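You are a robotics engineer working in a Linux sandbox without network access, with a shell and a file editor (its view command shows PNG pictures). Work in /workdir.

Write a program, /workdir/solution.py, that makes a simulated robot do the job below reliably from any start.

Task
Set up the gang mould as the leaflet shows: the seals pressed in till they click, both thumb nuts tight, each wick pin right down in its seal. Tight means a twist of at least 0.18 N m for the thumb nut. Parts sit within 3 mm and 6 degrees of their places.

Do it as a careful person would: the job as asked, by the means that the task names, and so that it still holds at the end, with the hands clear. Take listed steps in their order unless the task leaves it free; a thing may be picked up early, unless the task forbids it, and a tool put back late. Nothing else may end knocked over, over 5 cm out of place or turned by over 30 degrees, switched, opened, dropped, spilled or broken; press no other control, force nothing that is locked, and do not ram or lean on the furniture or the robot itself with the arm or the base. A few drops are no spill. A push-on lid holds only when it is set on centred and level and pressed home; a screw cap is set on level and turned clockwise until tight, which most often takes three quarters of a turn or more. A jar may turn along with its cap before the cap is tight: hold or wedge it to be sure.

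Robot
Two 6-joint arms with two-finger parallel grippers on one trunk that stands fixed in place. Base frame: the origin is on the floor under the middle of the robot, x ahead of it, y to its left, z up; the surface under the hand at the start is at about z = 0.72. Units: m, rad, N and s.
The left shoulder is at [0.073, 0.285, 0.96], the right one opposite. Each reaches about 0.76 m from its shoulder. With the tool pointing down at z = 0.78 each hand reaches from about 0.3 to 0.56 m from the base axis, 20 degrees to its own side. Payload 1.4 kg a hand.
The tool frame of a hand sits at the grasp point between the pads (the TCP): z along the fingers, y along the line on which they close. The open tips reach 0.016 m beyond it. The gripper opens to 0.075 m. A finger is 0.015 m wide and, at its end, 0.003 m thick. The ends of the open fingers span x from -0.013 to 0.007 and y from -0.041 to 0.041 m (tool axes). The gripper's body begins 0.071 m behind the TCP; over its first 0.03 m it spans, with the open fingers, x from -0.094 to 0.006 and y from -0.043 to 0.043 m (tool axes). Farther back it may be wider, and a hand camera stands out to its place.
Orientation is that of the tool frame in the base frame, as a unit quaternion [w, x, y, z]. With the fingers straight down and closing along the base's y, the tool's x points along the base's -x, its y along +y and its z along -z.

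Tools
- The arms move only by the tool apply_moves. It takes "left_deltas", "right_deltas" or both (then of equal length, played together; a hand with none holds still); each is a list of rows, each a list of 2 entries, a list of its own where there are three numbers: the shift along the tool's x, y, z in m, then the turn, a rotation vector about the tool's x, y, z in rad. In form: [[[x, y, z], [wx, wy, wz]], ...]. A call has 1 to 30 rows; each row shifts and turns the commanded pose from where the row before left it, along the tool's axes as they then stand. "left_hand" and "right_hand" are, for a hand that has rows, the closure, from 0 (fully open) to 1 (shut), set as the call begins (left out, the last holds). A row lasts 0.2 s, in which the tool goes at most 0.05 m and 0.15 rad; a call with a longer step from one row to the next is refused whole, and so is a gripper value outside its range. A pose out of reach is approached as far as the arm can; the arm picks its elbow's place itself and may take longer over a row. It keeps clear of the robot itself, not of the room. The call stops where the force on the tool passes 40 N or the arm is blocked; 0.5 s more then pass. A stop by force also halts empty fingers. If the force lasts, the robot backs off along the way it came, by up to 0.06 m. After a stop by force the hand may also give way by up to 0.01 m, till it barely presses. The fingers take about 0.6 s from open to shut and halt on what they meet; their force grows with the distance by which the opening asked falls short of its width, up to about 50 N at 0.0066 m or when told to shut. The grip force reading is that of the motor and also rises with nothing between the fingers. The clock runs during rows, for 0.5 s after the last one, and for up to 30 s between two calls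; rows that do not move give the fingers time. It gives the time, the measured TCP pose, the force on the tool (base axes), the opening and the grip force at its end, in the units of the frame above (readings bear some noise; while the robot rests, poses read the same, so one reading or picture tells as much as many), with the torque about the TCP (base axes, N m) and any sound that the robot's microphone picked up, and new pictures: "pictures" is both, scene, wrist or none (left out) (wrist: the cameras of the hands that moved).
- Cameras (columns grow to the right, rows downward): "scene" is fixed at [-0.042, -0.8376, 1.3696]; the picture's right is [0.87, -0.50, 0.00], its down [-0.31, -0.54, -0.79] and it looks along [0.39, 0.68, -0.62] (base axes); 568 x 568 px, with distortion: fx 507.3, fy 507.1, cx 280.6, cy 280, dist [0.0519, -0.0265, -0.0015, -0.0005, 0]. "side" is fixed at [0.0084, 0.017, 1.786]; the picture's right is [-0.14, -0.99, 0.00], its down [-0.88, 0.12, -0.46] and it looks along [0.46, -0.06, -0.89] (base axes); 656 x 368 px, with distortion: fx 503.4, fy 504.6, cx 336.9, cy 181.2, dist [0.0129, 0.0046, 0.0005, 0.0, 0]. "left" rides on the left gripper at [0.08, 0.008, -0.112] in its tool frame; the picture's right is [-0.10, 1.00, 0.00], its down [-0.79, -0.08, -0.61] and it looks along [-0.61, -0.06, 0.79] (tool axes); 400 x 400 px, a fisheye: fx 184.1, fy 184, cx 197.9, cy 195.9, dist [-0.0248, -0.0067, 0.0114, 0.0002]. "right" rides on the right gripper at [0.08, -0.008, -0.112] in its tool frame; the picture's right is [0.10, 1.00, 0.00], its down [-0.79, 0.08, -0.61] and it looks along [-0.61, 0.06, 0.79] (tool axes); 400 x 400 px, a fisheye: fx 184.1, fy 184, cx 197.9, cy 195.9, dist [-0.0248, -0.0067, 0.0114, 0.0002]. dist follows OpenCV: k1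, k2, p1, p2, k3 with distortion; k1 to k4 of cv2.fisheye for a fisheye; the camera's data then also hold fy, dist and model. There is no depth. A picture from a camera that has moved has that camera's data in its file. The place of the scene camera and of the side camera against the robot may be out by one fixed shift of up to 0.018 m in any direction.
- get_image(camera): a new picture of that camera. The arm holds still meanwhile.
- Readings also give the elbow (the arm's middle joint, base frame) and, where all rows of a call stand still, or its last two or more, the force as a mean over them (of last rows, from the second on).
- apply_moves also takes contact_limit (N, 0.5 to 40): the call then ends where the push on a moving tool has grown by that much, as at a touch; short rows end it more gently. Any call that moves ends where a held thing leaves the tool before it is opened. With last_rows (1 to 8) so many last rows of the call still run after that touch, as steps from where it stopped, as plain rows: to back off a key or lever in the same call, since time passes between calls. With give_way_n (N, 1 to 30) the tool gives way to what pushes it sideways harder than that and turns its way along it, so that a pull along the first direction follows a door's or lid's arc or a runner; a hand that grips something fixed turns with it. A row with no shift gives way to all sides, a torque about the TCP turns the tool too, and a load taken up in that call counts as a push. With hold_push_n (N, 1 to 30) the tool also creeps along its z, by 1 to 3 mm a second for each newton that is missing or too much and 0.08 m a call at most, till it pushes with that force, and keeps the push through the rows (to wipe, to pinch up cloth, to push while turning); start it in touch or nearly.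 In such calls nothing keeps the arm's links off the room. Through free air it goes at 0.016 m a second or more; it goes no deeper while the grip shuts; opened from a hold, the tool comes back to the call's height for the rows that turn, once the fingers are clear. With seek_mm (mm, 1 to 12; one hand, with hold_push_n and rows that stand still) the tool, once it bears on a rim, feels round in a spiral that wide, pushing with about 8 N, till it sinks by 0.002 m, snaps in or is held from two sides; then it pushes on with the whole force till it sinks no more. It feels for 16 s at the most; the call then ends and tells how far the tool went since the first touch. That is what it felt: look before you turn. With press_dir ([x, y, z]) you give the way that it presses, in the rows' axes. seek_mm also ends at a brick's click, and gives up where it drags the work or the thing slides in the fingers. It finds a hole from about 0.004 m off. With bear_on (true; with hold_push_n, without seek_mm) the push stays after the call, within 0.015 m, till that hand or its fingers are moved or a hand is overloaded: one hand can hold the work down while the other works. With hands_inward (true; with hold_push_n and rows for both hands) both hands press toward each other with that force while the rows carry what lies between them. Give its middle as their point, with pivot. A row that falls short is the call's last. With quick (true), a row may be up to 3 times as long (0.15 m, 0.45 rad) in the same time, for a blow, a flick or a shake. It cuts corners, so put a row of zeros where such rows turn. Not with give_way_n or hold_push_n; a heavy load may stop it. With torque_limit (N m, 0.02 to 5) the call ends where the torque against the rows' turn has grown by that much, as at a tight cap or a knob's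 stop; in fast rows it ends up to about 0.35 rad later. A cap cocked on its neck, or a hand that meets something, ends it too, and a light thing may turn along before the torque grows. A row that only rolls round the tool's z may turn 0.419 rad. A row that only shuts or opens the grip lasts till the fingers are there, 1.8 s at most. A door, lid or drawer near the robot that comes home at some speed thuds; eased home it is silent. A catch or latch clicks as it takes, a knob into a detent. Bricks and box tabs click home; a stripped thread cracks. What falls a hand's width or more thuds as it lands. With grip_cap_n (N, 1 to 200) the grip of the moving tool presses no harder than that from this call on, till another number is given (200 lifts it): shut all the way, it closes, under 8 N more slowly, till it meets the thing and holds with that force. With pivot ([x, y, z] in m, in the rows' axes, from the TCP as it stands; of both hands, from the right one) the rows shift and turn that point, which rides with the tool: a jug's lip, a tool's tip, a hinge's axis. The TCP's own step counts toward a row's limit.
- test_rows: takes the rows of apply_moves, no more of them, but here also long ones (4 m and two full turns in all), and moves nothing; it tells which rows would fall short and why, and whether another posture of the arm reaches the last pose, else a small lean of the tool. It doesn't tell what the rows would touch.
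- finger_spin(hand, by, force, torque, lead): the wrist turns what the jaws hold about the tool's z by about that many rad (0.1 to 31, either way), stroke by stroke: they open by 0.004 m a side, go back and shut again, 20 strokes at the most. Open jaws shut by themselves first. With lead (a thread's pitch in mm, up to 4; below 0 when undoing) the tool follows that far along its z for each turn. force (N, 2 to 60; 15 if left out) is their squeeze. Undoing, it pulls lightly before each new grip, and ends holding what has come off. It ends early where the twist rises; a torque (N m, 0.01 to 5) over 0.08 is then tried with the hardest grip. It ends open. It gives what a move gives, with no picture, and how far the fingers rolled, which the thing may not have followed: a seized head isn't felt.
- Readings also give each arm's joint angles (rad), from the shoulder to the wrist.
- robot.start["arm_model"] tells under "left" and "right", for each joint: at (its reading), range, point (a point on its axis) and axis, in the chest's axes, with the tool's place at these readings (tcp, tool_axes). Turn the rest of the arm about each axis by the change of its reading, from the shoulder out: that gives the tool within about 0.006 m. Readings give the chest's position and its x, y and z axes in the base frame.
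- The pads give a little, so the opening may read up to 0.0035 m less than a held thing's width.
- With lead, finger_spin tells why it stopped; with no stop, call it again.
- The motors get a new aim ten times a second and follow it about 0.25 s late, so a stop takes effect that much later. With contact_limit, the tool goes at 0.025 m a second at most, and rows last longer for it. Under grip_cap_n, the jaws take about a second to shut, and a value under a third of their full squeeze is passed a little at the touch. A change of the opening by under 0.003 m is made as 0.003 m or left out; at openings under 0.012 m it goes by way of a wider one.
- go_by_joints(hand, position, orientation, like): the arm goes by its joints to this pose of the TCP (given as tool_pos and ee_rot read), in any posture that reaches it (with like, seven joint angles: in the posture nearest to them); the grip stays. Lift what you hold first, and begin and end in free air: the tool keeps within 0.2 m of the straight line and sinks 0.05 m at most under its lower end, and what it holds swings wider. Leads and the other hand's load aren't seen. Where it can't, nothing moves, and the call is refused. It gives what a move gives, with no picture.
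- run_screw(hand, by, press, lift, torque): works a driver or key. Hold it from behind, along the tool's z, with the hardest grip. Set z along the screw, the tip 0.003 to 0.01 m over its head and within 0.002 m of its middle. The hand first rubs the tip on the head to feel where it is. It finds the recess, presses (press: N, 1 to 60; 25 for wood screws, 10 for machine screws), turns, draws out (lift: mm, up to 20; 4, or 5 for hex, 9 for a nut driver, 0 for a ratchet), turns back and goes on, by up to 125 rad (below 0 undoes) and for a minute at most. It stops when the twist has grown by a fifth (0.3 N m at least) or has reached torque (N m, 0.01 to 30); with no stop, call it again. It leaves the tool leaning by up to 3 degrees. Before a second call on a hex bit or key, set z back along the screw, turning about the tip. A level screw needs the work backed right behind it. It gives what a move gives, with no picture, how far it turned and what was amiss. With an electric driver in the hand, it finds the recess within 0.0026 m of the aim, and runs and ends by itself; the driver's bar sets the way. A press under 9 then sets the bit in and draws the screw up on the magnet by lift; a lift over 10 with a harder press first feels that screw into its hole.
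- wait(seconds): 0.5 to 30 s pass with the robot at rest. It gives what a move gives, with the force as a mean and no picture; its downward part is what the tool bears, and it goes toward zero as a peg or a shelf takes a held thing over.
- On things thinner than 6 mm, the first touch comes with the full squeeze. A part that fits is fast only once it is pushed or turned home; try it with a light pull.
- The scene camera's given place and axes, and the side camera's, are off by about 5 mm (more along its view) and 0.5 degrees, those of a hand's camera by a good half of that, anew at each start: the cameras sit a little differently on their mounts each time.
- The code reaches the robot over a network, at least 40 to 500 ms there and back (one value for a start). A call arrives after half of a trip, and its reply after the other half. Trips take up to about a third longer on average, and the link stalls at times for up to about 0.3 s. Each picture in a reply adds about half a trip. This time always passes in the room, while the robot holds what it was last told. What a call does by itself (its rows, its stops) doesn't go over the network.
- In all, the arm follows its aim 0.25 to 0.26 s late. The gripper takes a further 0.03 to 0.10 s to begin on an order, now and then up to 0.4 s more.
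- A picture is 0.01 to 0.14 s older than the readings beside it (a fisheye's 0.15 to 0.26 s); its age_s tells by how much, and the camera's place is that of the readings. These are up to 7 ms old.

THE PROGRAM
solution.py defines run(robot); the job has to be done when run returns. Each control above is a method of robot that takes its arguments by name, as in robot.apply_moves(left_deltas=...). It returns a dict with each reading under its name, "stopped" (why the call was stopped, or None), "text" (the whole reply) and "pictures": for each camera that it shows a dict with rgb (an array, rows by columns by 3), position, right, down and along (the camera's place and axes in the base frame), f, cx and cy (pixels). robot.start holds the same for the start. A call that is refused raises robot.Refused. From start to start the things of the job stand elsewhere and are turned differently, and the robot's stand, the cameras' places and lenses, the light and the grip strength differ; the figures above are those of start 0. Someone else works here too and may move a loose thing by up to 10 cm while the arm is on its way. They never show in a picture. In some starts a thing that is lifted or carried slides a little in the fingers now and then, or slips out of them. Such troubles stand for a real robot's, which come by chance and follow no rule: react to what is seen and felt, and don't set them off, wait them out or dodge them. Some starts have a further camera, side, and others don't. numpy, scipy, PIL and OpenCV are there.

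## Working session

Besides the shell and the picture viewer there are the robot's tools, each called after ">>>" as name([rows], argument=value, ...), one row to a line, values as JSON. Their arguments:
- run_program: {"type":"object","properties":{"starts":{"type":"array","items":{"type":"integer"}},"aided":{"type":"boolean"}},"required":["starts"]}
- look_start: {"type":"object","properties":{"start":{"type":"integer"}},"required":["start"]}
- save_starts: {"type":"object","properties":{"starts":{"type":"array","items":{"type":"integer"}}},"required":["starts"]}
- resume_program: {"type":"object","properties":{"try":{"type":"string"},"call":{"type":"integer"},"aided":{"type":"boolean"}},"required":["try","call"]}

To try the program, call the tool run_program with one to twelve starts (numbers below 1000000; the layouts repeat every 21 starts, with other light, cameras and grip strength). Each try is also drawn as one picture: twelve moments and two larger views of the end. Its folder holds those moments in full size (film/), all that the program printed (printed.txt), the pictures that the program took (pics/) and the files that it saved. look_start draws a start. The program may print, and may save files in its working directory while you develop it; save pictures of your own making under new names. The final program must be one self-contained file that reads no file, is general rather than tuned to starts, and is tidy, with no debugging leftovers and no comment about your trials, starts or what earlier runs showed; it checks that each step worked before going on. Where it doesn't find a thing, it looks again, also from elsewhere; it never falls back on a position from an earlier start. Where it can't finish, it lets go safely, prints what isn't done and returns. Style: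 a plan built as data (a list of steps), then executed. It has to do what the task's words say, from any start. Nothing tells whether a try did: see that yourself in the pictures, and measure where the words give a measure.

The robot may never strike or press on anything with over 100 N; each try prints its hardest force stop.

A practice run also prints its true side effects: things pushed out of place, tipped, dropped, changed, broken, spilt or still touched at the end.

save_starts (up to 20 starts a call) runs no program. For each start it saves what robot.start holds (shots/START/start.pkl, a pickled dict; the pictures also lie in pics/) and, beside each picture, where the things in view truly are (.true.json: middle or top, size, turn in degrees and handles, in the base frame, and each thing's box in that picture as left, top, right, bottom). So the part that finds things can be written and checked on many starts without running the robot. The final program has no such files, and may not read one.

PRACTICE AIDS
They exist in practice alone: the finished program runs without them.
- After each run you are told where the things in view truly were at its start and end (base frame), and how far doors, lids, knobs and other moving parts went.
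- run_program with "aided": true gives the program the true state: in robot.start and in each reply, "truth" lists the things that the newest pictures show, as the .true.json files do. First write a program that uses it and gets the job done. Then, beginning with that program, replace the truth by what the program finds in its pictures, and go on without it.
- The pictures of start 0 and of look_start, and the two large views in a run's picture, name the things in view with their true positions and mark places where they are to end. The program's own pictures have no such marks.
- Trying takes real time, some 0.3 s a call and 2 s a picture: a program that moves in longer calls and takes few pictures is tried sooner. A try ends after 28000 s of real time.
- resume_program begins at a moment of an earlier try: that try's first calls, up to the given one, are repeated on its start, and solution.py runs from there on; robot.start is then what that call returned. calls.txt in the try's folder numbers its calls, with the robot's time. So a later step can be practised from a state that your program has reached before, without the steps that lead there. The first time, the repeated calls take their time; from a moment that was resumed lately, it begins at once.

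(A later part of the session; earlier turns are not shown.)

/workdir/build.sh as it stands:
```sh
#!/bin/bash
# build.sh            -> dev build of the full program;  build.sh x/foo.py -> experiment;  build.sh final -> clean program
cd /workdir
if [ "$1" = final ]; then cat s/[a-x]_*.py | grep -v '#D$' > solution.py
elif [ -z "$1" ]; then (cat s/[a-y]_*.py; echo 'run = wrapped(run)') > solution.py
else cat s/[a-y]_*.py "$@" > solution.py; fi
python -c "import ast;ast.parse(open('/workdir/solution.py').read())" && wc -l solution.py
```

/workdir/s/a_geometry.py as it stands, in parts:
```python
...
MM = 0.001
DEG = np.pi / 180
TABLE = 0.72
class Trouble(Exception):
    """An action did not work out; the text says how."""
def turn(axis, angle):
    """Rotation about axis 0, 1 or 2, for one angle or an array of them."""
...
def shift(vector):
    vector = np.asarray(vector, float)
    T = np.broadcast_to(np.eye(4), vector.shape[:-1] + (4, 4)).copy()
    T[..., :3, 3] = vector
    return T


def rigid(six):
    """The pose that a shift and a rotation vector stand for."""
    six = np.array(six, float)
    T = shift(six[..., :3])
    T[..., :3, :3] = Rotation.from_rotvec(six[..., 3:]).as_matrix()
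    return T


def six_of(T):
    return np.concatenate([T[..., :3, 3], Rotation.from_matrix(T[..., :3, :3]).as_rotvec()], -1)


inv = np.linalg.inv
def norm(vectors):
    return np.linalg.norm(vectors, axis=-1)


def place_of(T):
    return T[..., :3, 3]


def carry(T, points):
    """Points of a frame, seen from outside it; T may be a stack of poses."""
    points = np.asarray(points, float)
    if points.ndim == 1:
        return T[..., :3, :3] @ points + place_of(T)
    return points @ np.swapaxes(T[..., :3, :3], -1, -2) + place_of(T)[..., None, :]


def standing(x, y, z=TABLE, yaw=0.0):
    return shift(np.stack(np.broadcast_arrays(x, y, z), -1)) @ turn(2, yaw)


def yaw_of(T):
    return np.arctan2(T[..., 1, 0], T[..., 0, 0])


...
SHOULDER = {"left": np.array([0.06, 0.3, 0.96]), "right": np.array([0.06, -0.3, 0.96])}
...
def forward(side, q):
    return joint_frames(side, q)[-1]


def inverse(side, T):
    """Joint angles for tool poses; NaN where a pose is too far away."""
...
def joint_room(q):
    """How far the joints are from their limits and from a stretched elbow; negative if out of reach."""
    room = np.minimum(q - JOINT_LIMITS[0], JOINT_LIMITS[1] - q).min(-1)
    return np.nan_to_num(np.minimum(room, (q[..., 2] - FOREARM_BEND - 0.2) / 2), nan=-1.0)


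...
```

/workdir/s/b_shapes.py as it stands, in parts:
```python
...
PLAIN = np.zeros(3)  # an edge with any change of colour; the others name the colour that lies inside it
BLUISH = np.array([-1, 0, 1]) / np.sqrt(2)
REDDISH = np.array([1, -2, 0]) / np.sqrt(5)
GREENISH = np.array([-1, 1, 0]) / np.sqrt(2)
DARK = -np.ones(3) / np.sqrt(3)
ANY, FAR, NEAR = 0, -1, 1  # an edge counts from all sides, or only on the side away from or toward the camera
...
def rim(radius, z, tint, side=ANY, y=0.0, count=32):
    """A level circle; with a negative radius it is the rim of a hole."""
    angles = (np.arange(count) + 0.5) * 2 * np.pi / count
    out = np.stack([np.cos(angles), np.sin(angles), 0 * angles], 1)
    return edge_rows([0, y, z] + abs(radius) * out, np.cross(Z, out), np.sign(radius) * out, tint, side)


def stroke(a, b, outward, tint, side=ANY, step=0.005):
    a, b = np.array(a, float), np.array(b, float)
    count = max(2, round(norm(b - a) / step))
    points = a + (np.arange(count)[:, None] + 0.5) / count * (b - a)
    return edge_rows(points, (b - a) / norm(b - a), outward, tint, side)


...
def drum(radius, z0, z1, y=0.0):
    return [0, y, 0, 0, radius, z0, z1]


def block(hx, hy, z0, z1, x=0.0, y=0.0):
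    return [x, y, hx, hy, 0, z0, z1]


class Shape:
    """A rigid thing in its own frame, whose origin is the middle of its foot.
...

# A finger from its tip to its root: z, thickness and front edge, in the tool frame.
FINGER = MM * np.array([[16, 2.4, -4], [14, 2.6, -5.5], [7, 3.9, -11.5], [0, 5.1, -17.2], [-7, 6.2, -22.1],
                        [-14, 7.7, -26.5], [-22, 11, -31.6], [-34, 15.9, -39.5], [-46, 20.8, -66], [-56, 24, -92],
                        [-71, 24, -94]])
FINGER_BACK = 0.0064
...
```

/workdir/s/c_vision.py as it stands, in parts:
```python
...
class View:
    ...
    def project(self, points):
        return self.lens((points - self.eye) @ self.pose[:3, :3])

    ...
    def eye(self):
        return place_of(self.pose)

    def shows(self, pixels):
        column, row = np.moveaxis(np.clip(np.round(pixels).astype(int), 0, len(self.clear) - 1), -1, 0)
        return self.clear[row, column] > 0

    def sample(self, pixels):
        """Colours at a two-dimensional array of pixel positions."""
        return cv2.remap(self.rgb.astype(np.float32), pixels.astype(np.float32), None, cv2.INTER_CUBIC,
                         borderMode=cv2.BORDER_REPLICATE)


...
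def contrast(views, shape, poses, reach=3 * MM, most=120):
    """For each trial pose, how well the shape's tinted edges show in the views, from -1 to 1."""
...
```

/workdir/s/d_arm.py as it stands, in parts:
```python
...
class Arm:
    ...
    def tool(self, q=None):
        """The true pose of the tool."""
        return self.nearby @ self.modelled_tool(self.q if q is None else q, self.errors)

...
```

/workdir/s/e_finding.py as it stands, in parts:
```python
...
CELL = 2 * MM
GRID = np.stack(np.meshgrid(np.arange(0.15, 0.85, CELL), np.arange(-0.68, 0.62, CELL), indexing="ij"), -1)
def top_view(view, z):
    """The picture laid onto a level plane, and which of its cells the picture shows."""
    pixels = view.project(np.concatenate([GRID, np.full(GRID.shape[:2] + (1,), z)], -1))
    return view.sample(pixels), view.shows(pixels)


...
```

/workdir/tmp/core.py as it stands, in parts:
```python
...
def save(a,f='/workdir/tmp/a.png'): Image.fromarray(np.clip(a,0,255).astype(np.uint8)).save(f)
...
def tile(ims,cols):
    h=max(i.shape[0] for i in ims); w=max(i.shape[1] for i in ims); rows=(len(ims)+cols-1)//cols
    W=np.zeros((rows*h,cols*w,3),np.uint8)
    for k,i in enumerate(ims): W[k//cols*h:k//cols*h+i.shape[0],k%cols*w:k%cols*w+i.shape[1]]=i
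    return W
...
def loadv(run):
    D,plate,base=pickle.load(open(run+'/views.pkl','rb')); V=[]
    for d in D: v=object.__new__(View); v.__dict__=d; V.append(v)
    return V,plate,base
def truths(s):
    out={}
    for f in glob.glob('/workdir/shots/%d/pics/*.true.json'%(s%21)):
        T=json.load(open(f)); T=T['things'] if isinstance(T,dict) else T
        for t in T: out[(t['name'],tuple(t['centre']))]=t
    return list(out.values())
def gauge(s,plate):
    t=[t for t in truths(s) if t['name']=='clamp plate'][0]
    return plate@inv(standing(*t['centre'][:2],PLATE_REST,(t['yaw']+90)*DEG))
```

View /workdir/tmp/a.png

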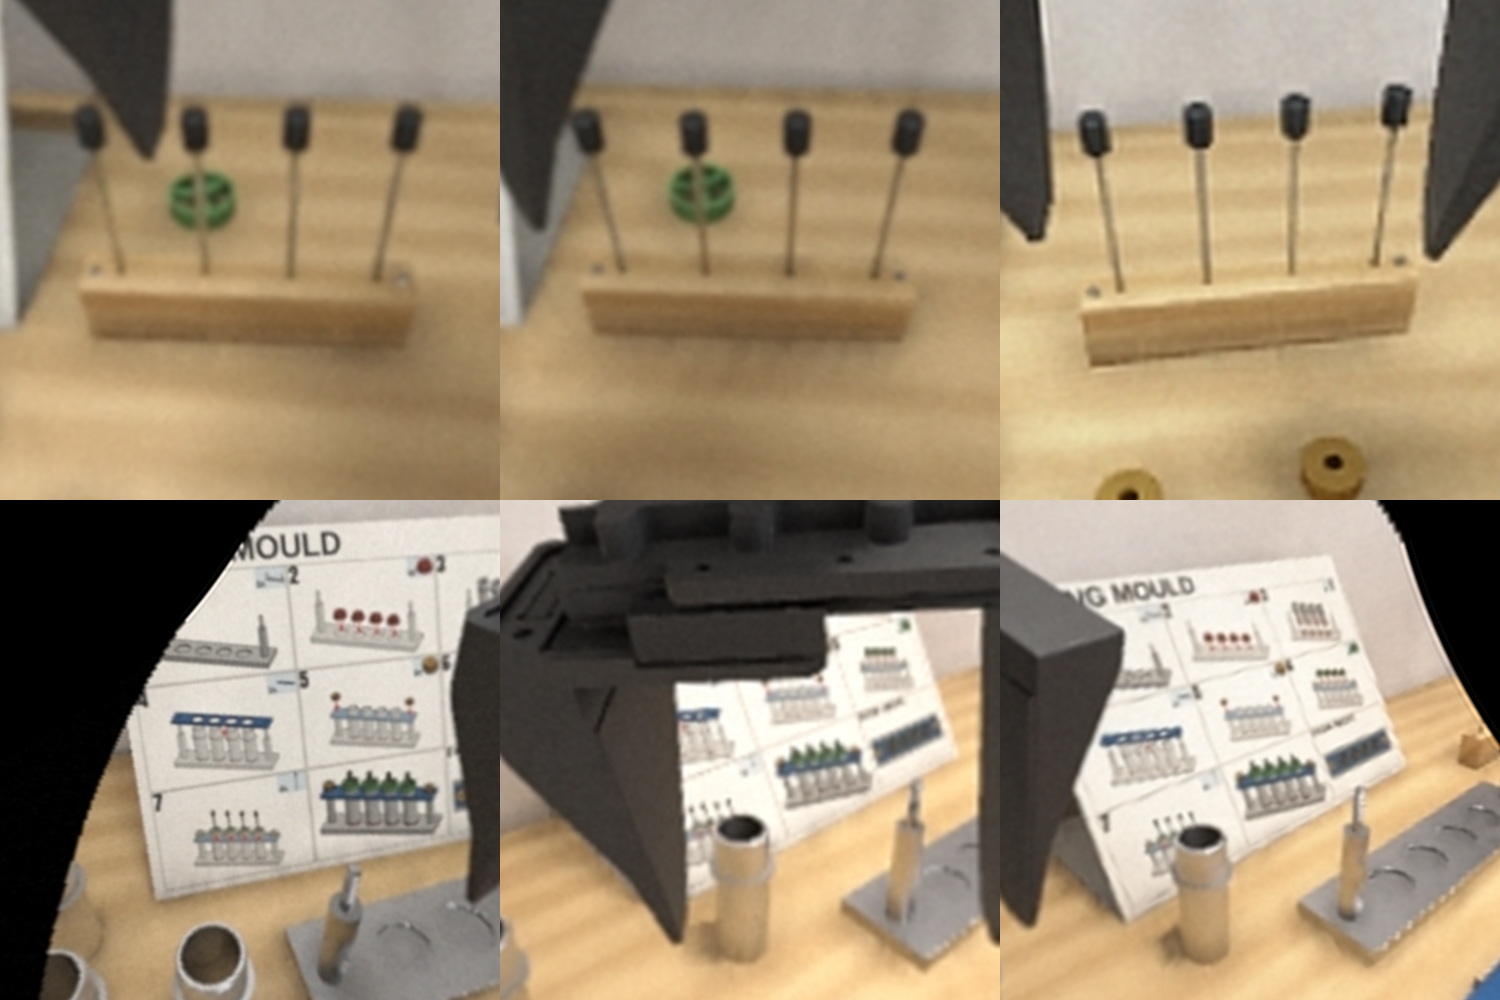

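```bash
cd /workdir
cat > tmp/u1.py <<'E'
exec(open('/workdir/tmp/core.py').read())
from scipy.optimize import minimize
def leaf(hw,lean,L,z0=0):
    d=np.array([np.sin(lean),0,np.cos(lean)]); o=np.array([0,0,z0])
    return Shape([],[stroke(o-Y*hw,o+Y*hw,-d,BLUISH,step=.01)]+[stroke(o+s*Y*hw,o+s*Y*hw+d*L,s*Y,BLUISH,step=.006) for s in(-1,1)])
ims=[]
for run in sorted(glob.glob('runs/006_*')):
    V,plate,base=loadv(run)
    tr=base@standing(*np.array(list(product(np.arange(.04,.2,.008),np.arange(-.08,.081,.01),[0],np.arange(-12,13,3)*DEG))).T)
    p=tr[contrast(V,leaf(.21,.6,.08),tr,.008,40).argmax()]
    f=lambda x:-contrast(V,leaf(x[3],x[4],.1),(p@standing(x[0],x[1],0,x[2]))[None],.003)[0]
    x0=np.array([0,0,0,.21,.6]); r=minimize(f,x0,method='Nelder-Mead',options=dict(initial_simplex=np.vstack([x0,x0+np.diag([.005,.01,.02,.01,.1])])))
    x=r.x; p=p@standing(x[0],x[1],0,x[2]); print(run[-8:],(place_of(inv(base)@p)*1000).round(0),np.degrees(yaw_of(inv(base)@p)).round(1),x[3].round(4),np.degrees(x[4]).round(1),round(r.fun,2))
    a,b=np.meshgrid(np.arange(.25,-.25,-.001),np.arange(.36,-.04,-.001)); d=np.array([np.sin(x[4]),0,np.cos(x[4])]); P=carry(p,a[...,None]*Y+b[...,None]*d); S=[]
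    for v in V:
        px=v.project(P); c=v.sample(px); c[~v.shows(px)]=np.nan; S.append(c)
    ims.append(np.nan_to_num(np.nanmedian(S,0)).clip(0,255).astype(np.uint8))
save(tile([ims[i] for i in(1,2,4)],3))
E
python tmp/u1.py 2>&1 | grep -vi nan
```

```text
_start13 [124. -36.   0.] -2.0 0.2125 30.3 -0.65
_start46 [88. 42.  0.] -3.3 0.2131 32.4 -0.66
_start48 [108.  35.   0.] -2.5 0.2126 30.8 -0.64
6_start5 [129. -36.   0.] 0.2 0.2126 31.7 -0.63
_start52 [132.  66.   0.] 1.2 0.2126 30.2 -0.7
_start53 [76. 33. -0.] 4.3 0.2125 29.6 -0.66
_start56 [123. -19.   0.] -0.9 0.2127 30.4 -0.64
_start59 [129.  -0.  -0.] 0.0 0.2132 30.9 -0.67
```

View /workdir/tmp/a.png

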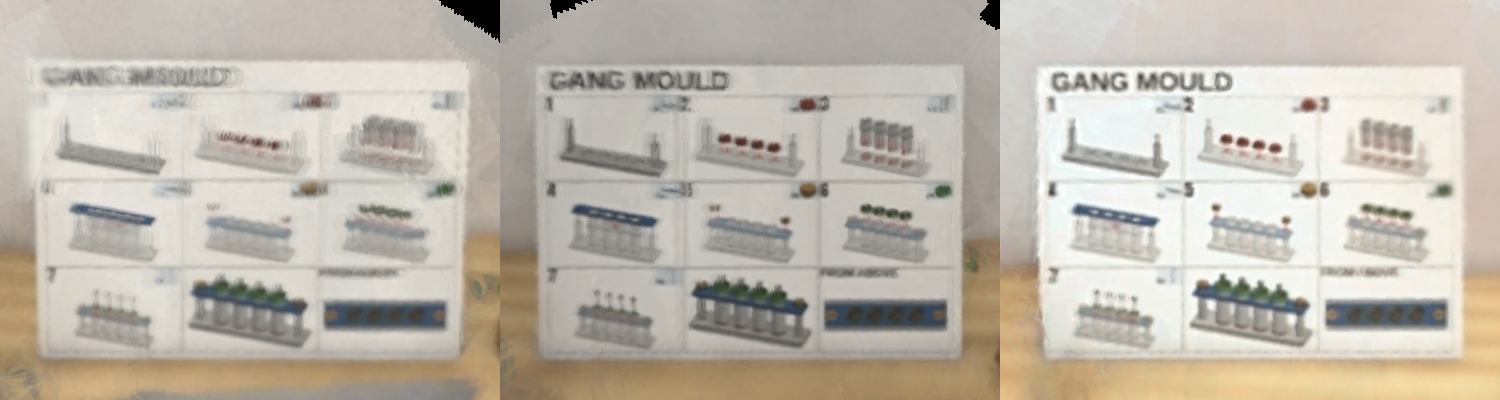

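```bash
cd /workdir; cat > tmp/u2.py <<'E'
exec(open('/workdir/tmp/core.py').read())
def disc(r0,r1):
    k=int(r1/CELL)+1; d=norm(np.stack(np.meshgrid(*[np.arange(-k,k+1)*CELL]*2),-1)); return ((d>=r0)&(d<r1)).astype(np.float32)
def feats(c):
    l=np.log(np.maximum(c,0)+8); r,g,b=np.moveaxis(l,-1,0)
    return dict(red=np.clip((r-g-.45)/.3,0,1),green=np.clip((np.minimum(g-r,g-b)-.02)/.1,0,1),brass=np.clip((g-b-.3)/.5,0,1.3),dark=np.clip((5.0-l.max(-1))/1.0,0,1))
K={'tip seal':('red',.733,(0,.014),(.024,.034)),'centring cap':('green',.733,(0.01,.022),(.03,.04)),'nut':('brass',.735,(0.004,.013),(.021,.03)),
   'mould tube':('dark',.824,(0,.013),(.018,.026)),'wick pin':('dark',.861,(0,.006),(.012,.02))}
def scores(V,name):
    f,z,a,b=K[name]; tot=0;n=0
    for v in V:
        c,m=top_view(v,z); F=feats(c)[f].astype(np.float32); m=m.astype(np.float32)
        avg=lambda im,k: cv2.filter2D(im,-1,k/k.sum(),borderType=cv2.BORDER_CONSTANT)
        wi,wo=avg(m,disc(*a)),avg(m,disc(*b)); d=norm(GRID-v.eye[:2])/(v.eye[2]-z)
        w=(wi>.8)*(wo>.6)/(1+d**2)**1.0
        tot=tot+w*(avg(F*m,disc(*a))/(wi+1e-6)-avg(F*m,disc(*b))/(wo+1e-6)); n=n+w
    return tot/(n+.15)
for run in sorted(glob.glob('runs/006_*')):
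    V,plate,base=loadv(run); s=int(run.split('start')[1]); G=gauge(s,plate); T=truths(s); print(run)
    for name in K:
        S=scores(V,name); out=[]; L=carry(inv(plate),np.concatenate([GRID,GRID[...,:1]*0],-1)); S[(L[...,0]<-.125)|(L[...,0]>.46)|(abs(L[...,1]-.02)>.6)]=0
        tp=np.array([carry(G,t['centre'])[:2] for t in T if t['name']==name]).reshape(-1,2)
        for k in range(6 if name!='nut' else 4):
            xy=GRID.reshape(-1,2)[S.argmax()]; e=norm(tp-xy).min() if len(tp) else 1
            out.append('%.2f(%s)'%(S.max(),'%.0f'%(e*1000) if e<.02 else 'x%d,%d'%tuple(carry(inv(plate),np.r_[xy,0])[:2]*1000))); S[norm(GRID-xy)<.035]=0
        print('  ',name[-4:],*out)
E
time python tmp/u2.py
```

```text
runs/006_start13
   seal 0.92(2) 0.92(x72,294) 0.92(3) 0.91(2) 0.01(x66,-302) 0.00(x144,-230)
    cap 0.89(6) 0.85(3) 0.76(1) 0.73(7) 0.13(x356,-70) 0.11(x356,-34)
   nut 0.65(x140,-232) 0.58(x62,-310) 0.17(x-36,-386) 0.16(x160,-338)
   tube 0.84(2) 0.79(2) 0.75(1) 0.56(5) 0.27(x270,-366) 0.21(x272,-308)
    pin 0.62(3) 0.58(3) 0.56(1) 0.56(1) 0.50(x94,358) 0.46(x154,284)
runs/006_start46
   seal 0.95(1) 0.94(1) 0.94(3) 0.94(x14,300) 0.00(x86,-230) 0.00(x72,-290)
    cap 0.77(1) 0.73(7) 0.69(2) 0.67(2) 0.16(x314,26) 0.11(x304,-8)
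   nut 0.76(x86,-230) 0.71(x62,-308) 0.23(x320,-266) 0.19(x4,-382)
   tube 0.83(1) 0.83(0) 0.79(1) 0.79(1) 0.32(x270,-320) 0.31(x268,-266)
    pin 0.70(3) 0.69(3) 0.68(1) 0.65(1) 0.60(x114,388) 0.52(x106,312)
runs/006_start48
   seal 0.93(3) 0.93(4) 0.93(1) 0.92(x94,248) 0.01(x138,-222) 0.01(x50,-259)
    cap 0.71(2) 0.67(2) 0.67(1) 0.65(8) 0.16(x325,24) 0.12(x324,60)
   nut 0.73(x138,-214) 0.62(x49,-249) 0.28(x-9,-381) 0.21(x394,-287)
   tube 0.90(1) 0.86(1) 0.62(2) 0.57(3) 0.37(x261,-311) 0.35(x259,-367)
    pin 0.76(1) 0.70(2) 0.68(1) 0.66(3) 0.56(x154,308) 0.48(x215,-481)
runs/006_start5
   seal 0.87(2) 0.82(x126,289) 0.77(5) 0.68(3) 0.00(x103,-231) 0.00(x-6,450)
    cap 0.76(2) 0.76(2) 0.72(3) 0.68(7) 0.14(x338,-35) 0.12(x333,-71)
   nut 0.60(x69,-348) 0.60(x109,-235) 0.17(x295,-314) 0.16(x104,-435)
   tube 0.69(2) 0.67(3) 0.66(2) 0.63(4) 0.34(x-122,168) 0.32(x73,-404)
    pin 0.73(1) 0.68(1) 0.66(3) 0.66(3) 0.48(x239,-486) 0.47(x-4,-484)
runs/006_start52
   seal 0.94(1) 0.94(3) 0.93(x58,302) 0.92(3) 0.02(x112,-330) 0.02(x110,-226)
    cap 0.81(4) 0.74(2) 0.73(2) 0.49(1) 0.18(x370,34) 0.15(x366,70)
   nut 0.79(x108,-228) 0.75(x112,-320) 0.33(x10,-440) 0.30(x30,-322)
   tube 0.79(1) 0.78(1) 0.76(3) 0.39(2) 0.34(x282,-390) 0.32(x278,-330)
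    pin 0.65(3) 0.64(3) 0.62(3) 0.58(6) 0.51(x60,420) 0.47(x158,408)
runs/006_start53
   seal 0.94(2) 0.94(3) 0.92(x-3,278) 0.90(4) 0.01(x113,-246) 0.00(x53,-192)
    cap 0.73(3) 0.70(2) 0.66(1) 0.64(0) 0.15(x283,17) 0.15(x282,53)
   nut 0.75(x105,-249) 0.55(x55,-194) 0.26(x-77,-380) 0.23(x147,-332)
   tube 0.78(1) 0.75(3) 0.60(1) 0.57(1) 0.37(x270,-368) 0.35(x268,-308)
    pin 0.73(3) 0.72(3) 0.70(2) 0.69(3) 0.50(x92,315) 0.49(x236,-456)
runs/006_start56
   seal 0.95(3) 0.94(3) 0.94(x56,290) 0.93(5) 0.03(x152,-223) 0.02(x36,-333)
    cap 0.72(7) 0.67(1) 0.60(2) 0.55(1) 0.14(x353,-30) 0.10(x350,21)
   nut 0.76(x152,-223) 0.68(x36,-335) 0.29(x319,-303) 0.25(x67,-244)
   tube 0.88(0) 0.82(1) 0.79(2) 0.71(2) 0.31(x271,-367) 0.27(x267,-309)
    pin 0.68(2) 0.67(2) 0.67(1) 0.63(2) 0.58(x111,388) 0.56(x119,326)
runs/006_start59
   seal 0.95(1) 0.94(x42,312) 0.94(1) 0.92(1) 0.02(x108,-202) 0.02(x80,-278)
    cap 0.78(6) 0.75(2) 0.71(4) 0.67(8) 0.15(x352,-38) 0.14(x358,0)
   nut 0.79(x108,-202) 0.73(x78,-276) 0.32(x168,-436) 0.32(x-46,-424)
   tube 0.90(0) 0.86(0) 0.82(1) 0.68(2) 0.39(x270,-378) 0.34(x270,-320)
    pin 0.70(1) 0.68(3) 0.68(3) 0.67(1) 0.46(x124,326) 0.46(x194,-464)
real	0m33.403s
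user	0m32.692s
sys	0m2.447s
```

```bash
cd /workdir; python - <<'E'
s=open('s/b_shapes.py').read()
s=s.replace('''
# A finger from its tip''','''SEAL = Shape([drum(0.019, 0, 0.008), drum(0.0155, 0.008, 0.018)],
             [rim(0.019, 0, REDDISH, NEAR), rim(0.019, 0.008, REDDISH, FAR), rim(0.015, 0.018, REDDISH, FAR)],
             [(0.019, 0, 0.008, 0, REDDISH)])
TUBE = Shape([drum(0.019, 0, 0.104), drum(0.023, 0.074, 0.077)],
             [rim(-0.0165, 0.104, -DARK), rim(0.019, 0.104, PLAIN, FAR), rim(0.023, 0.077, PLAIN)],
             [(0.019, 0.078, 0.103, 0, PLAIN), (0.019, 0.002, 0.072, 0, PLAIN)])
CAP = Shape([drum(0.023, 0, 0.015)],
            [rim(0.023, 0, GREENISH, NEAR), rim(0.023, 0.015, GREENISH, FAR)], [(0.023, 0, 0.015, 0, GREENISH)])
NUT = Shape([drum(0.015, 0.008, 0.02), drum(0.009, 0, 0.008)],
            [rim(0.015, 0.008, BRASSY, NEAR), rim(0.015, 0.02, BRASSY, FAR), rim(-0.004, 0.02, -DARK, count=12)],
            [(0.015, 0.008, 0.02, 0, BRASSY)])
PIN = Shape([drum(0.0065, 0.128, 0.146), drum(0.0015, 0, 0.128)],
            [rim(0.0065, 0.128, DARK, NEAR, count=12), rim(0.0065, 0.146, DARK, FAR, count=12)],
            [(0.0065, 0.128, 0.146, 0, DARK)])
RACK = Shape([block(0.014, 0.09, 0, 0.04)])
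RACK_HOLES = (np.arange(4) - 1.5) * 0.046
LEAFLET_LEAN = turn(1, 30 * DEG)
LEAFLET = Shape([block(0.1, 0.214, 0, 0.297, x=0.1)],
                [stroke(-0.2126 * Y, 0.2126 * Y, -Z, BLUISH, step=0.01)]
                + [stroke(s * 0.2126 * Y, s * 0.2126 * Y + 0.09 * Z, s * Y, BLUISH) for s in (-1, 1)])

# A finger from its tip''',1)
s=s.replace("DARK = -np","BRASSY = np.array([0, 0, -1])\nDARK = -np",1)
s+='''def hand_balls(opening):
    """Balls (x, y, z, radius) that fill the hand, with some margin on all but the fingers."""
    balls = [[x, s * (opening / 2 + thick / 2), z - 0.001, thick / 2] for s in (-1, 1) for z, thick, front in FINGER[1:-1]
             for x in np.linspace(front + thick / 2, FINGER_BACK - thick / 2, 4)]
    balls += [[x, y, -0.086, 0.022] for x in (-0.079, -0.044, -0.008) for y in (-0.033, 0, 0.033)]
    balls += [[-0.044, 0, z, 0.038] for z in (-0.125, -0.165, -0.205, -0.24)] + [[-0.09, 0, -0.175, 0.04]]
    balls += [[0.015, 0, -0.12, 0.02], [0.05, 0, -0.125, 0.02], [0.088, 0, -0.118, 0.027]]
    return np.array(balls)


'''
open('s/b_shapes.py','w').write(s)
E
cat >> s/e_finding.py <<'E'
def find_leaflet(views, base):
    """The white card that leans behind the base."""
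    pose = base
    for xs, ys, yaws, reach in ((np.arange(50, 240, 8), np.arange(-150, 151, 15), np.arange(-15, 16, 3), 8 * MM),
                                (np.arange(-8, 9, 2), np.arange(-15, 16, 3), np.arange(-2, 3), 3 * MM)):
        trials = pose @ standing(*np.array(list(product(xs * MM, ys * MM, [0], yaws * DEG))).T)
        pose = trials[contrast(views, LEAFLET, trials @ LEAFLET_LEAN, reach, 40).argmax()]
    return pose @ LEAFLET_LEAN


def redness(r, g, b):
    return (r - g - 0.45) / 0.3


def greenness(r, g, b):
    return (g - np.maximum(r, b) - 0.02) / 0.1


def brassiness(r, g, b):
    return (g - b - 0.3) / 0.6


def darkness(r, g, b):
    return 5.0 - np.maximum(np.maximum(r, g), b)


def ring_mean(image, radii):
    cells = int(radii[1] / CELL) + 1
    distance = norm(np.stack(np.meshgrid(*[np.arange(-cells, cells + 1) * CELL] * 2), -1))
    ring = ((distance >= radii[0]) & (distance < radii[1])).astype(np.float32)
    return cv2.filter2D(image.astype(np.float32), -1, ring / ring.sum(), borderType=cv2.BORDER_CONSTANT)


def spot_map(views, colour, z, inner, outer):
    """For each cell, how clearly the views show a round spot of a colour at that height."""
    total, weight = 0, 0.15
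    for view in views:
        picture, shown = top_view(view, z)
        marked = np.clip(colour(*np.moveaxis(np.log(np.maximum(picture, 0) + 8), -1, 0)), 0, 1) * shown
        seen_in, seen_out = ring_mean(shown, inner), ring_mean(shown, outer)
        trust = (seen_in > 0.8) * (seen_out > 0.6) / (1 + (norm(GRID - view.eye[:2]) / (view.eye[2] - z)) ** 2)
        spot = ring_mean(marked, inner) / (seen_in + 1e-6) - 1.3 * ring_mean(marked, outer) / (seen_out + 1e-6)
        total, weight = total + trust * spot, weight + trust
    return total / weight


def best_spots(scores, count, floor):
    scores, spots = scores.copy(), []
    while len(spots) < count and scores.max() > floor:
        spots.append(GRID.reshape(-1, 2)[scores.argmax()])
        scores[norm(GRID - spots[-1]) < 0.033] = 0
    return spots


def find_rack(scores):
    """The place where four pin heads stand in a row."""
    best = (0, None)
    for yaw in np.arange(-30, 31) * DEG:
        holes = carry(turn(2, yaw), RACK_HOLES[:, None] * Y)[:, :2] / CELL
        row = np.min([cv2.warpAffine(scores, np.array([[1, 0, -j], [0, 1, -i]]), scores.shape[::-1]) for i, j in holes], 0)
        if row.max() > best[0]:
            best = row.max(), standing(*GRID.reshape(-1, 2)[row.argmax()], TABLE, yaw)
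    if best[0] < 0.2:
        raise Trouble("the pins are not in view")
    return best[1]


E
cat > s/f_paths.py <<'E'
# ---------------------------------------------------------------- keeping clear of things


def load_balls(shape, in_hand):
    """Balls that fill a held thing, in the tool's frame."""
    balls = []
    for _, y, hx, hy, radius, z0, z1 in shape.solids:
        size = min(max(radius, hx), max((z1 - z0) / 2, 0.004))
        ring = [(np.cos(a), np.sin(a)) for a in np.arange(8) * np.pi / 4] if radius > size else [(0, 0)]
        spots = [(u * (radius - size), y + v * (radius - size)) for u, v in ring] if radius else \
            product((size - hx, hx - size), np.linspace(size - hy, hy - size, 20))
        heights = np.linspace(z0 + size, z1 - size, int((z1 - z0) / max(size, 0.01) + 0.7) or 1)
        balls += [[*carry(in_hand, [*spot, z]), size] for spot in spots for z in heights]
    return np.array(balls)


def clearance(tools, balls, things):
    """The least gap between balls that ride on each tool pose and the table or the (shape, pose) pairs."""
    centres = carry(np.nan_to_num(tools), balls[:, :3])
    gaps = np.minimum((centres[..., 2] - TABLE - balls[:, 3]).min(-1) + 0.004, 0.05)
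    for shape, pose in things:
        local = carry(inv(pose), centres)
        reach = abs(shape.solids[:, :2]) + shape.solids[:, 2:4] + shape.solids[:, 4:5]
        near = (abs(local[..., :2]) < reach.max(0) + balls[:, 3:] + 0.05).all(-1)
        gap = np.full(near.shape, 0.05)
        gap[near] = shape.distance(local[near])
        gaps = np.minimum(gaps, np.where(near, gap - balls[:, 3], 0.05).min(-1))
    return gaps


def line(start, end, count=12):
    """Tool poses on the straight way between two poses."""
    part = np.linspace(0, 1, count + 1)[1:, None]
    poses = start @ rigid(part * six_of(inv(start) @ end) * [0, 0, 0, 1, 1, 1])
    poses[:, :3, 3] = place_of(start) + part * (place_of(end) - place_of(start))
    return poses


def find_way(arm, goal, balls, things):
    """Joint angles of a short way from the arm's aim to the goal that keeps clear of the things."""
    def gaps(path):
        return clearance(arm.tool(path), balls, things)

    def leg(a, b):
        length = norm(place_of(forward(arm.side, a) - forward(arm.side, b))) + 0.15 * abs(a - b).max()
        return np.linspace(a, b, int(length / 0.008) + 2), length

    def clear(path):
        ends = [max(gap, 0.0) * 0.7 - 0.002 * (gap < 0.002) + 0.25 * norm(place_of(forward(arm.side, path) - pose))
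                for gap, pose in zip(end_gaps, end_poses)]
        return (gaps(path) >= np.minimum(np.minimum(*ends), 0.015) + min(end_gaps.min(), 0)).all()

    def exits(q):
        """Stops near one end of the way that the arm can get to directly."""
        pose = forward(arm.side, q)
        inward = (SHOULDER[arm.side] - place_of(pose)) * [1, 1, 0]
        found = []
        for up, back in product((0, 0.025, 0.05, 0.08, 0.12, 0.17), (0, 0.1, 0.25, 0.4)):
            stop = inverse(arm.side, shift(up * Z + back * inward) @ pose)
            if joint_room(stop) < 0.02:
                stop = inverse(arm.side, shift(back * inward) @ pose) - [0, 2 * up, 0, 0, 0, 0]
            if joint_room(stop) > 0.01 or up == back == 0:
                path, length = leg(q, stop if up or back else q)
                if not (up or back) or clear(path):
                    found.append((path, length))
        return found

    end_poses = forward(arm.side, np.array([arm.aim, goal]))
    end_gaps = gaps(np.array([arm.aim, goal]))
    middle, _ = leg(arm.aim, goal)
    if clear(middle):
        return middle
    ways = [(first, *leg(first[-1], last[-1]), last, a + b) for (first, a), (last, b) in product(exits(arm.aim), exits(goal))]
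    for first, middle, _, last, _ in sorted(ways, key=lambda way: way[2] + way[4]):
        if clear(middle[::4]) and clear(middle):
            return np.vstack([first, middle, last[::-1]])
    raise Trouble(f"there is no free way for the {arm.side} hand")


E
cat > tmp/u3.py <<'E'
exec(open('/workdir/tmp/core.py').read())
for run in sorted(glob.glob('runs/006_*')):
    V,plate,base=loadv(run); t=time.time(); L=find_leaflet(V,base); t1=time.time()
    S=spot_map(V,darkness,.861,(0,.006),(.012,.02)).astype(np.float32); r=find_rack(S)
    print(run[-7:],(place_of(inv(base)@L)*1000).round(0),(place_of(inv(base)@r)*1000).round(0),np.degrees(yaw_of(inv(base)@r)).round(1),round(t1-t,1),round(time.time()-t1,1))
E
python tmp/u3.py
```

```text
start13 [124. -36.  -0.] [  82. -298.    0.] 1.0 0.6 0.6
start46 [88. 42.  0.] [  82. -298.    0.] 0.0 0.6 0.6
start48 [108.  36.   0.] [  86. -300.    0.] 1.1 0.6 0.6
_start5 [130. -36.  -0.] [  84. -300.    0.] 1.1 0.6 0.6
start52 [132.  66.   0.] [  84. -298.    0.] -0.0 0.5 0.6
start53 [76. 33.  0.] [  86. -298.    0.] 2.2 0.5 0.7
start56 [122. -18.   0.] [  86. -300.    0.] 3.0 0.5 0.7
start59 [128.   0.  -0.] [  84. -298.    0.] 2.0 0.6 0.7
```

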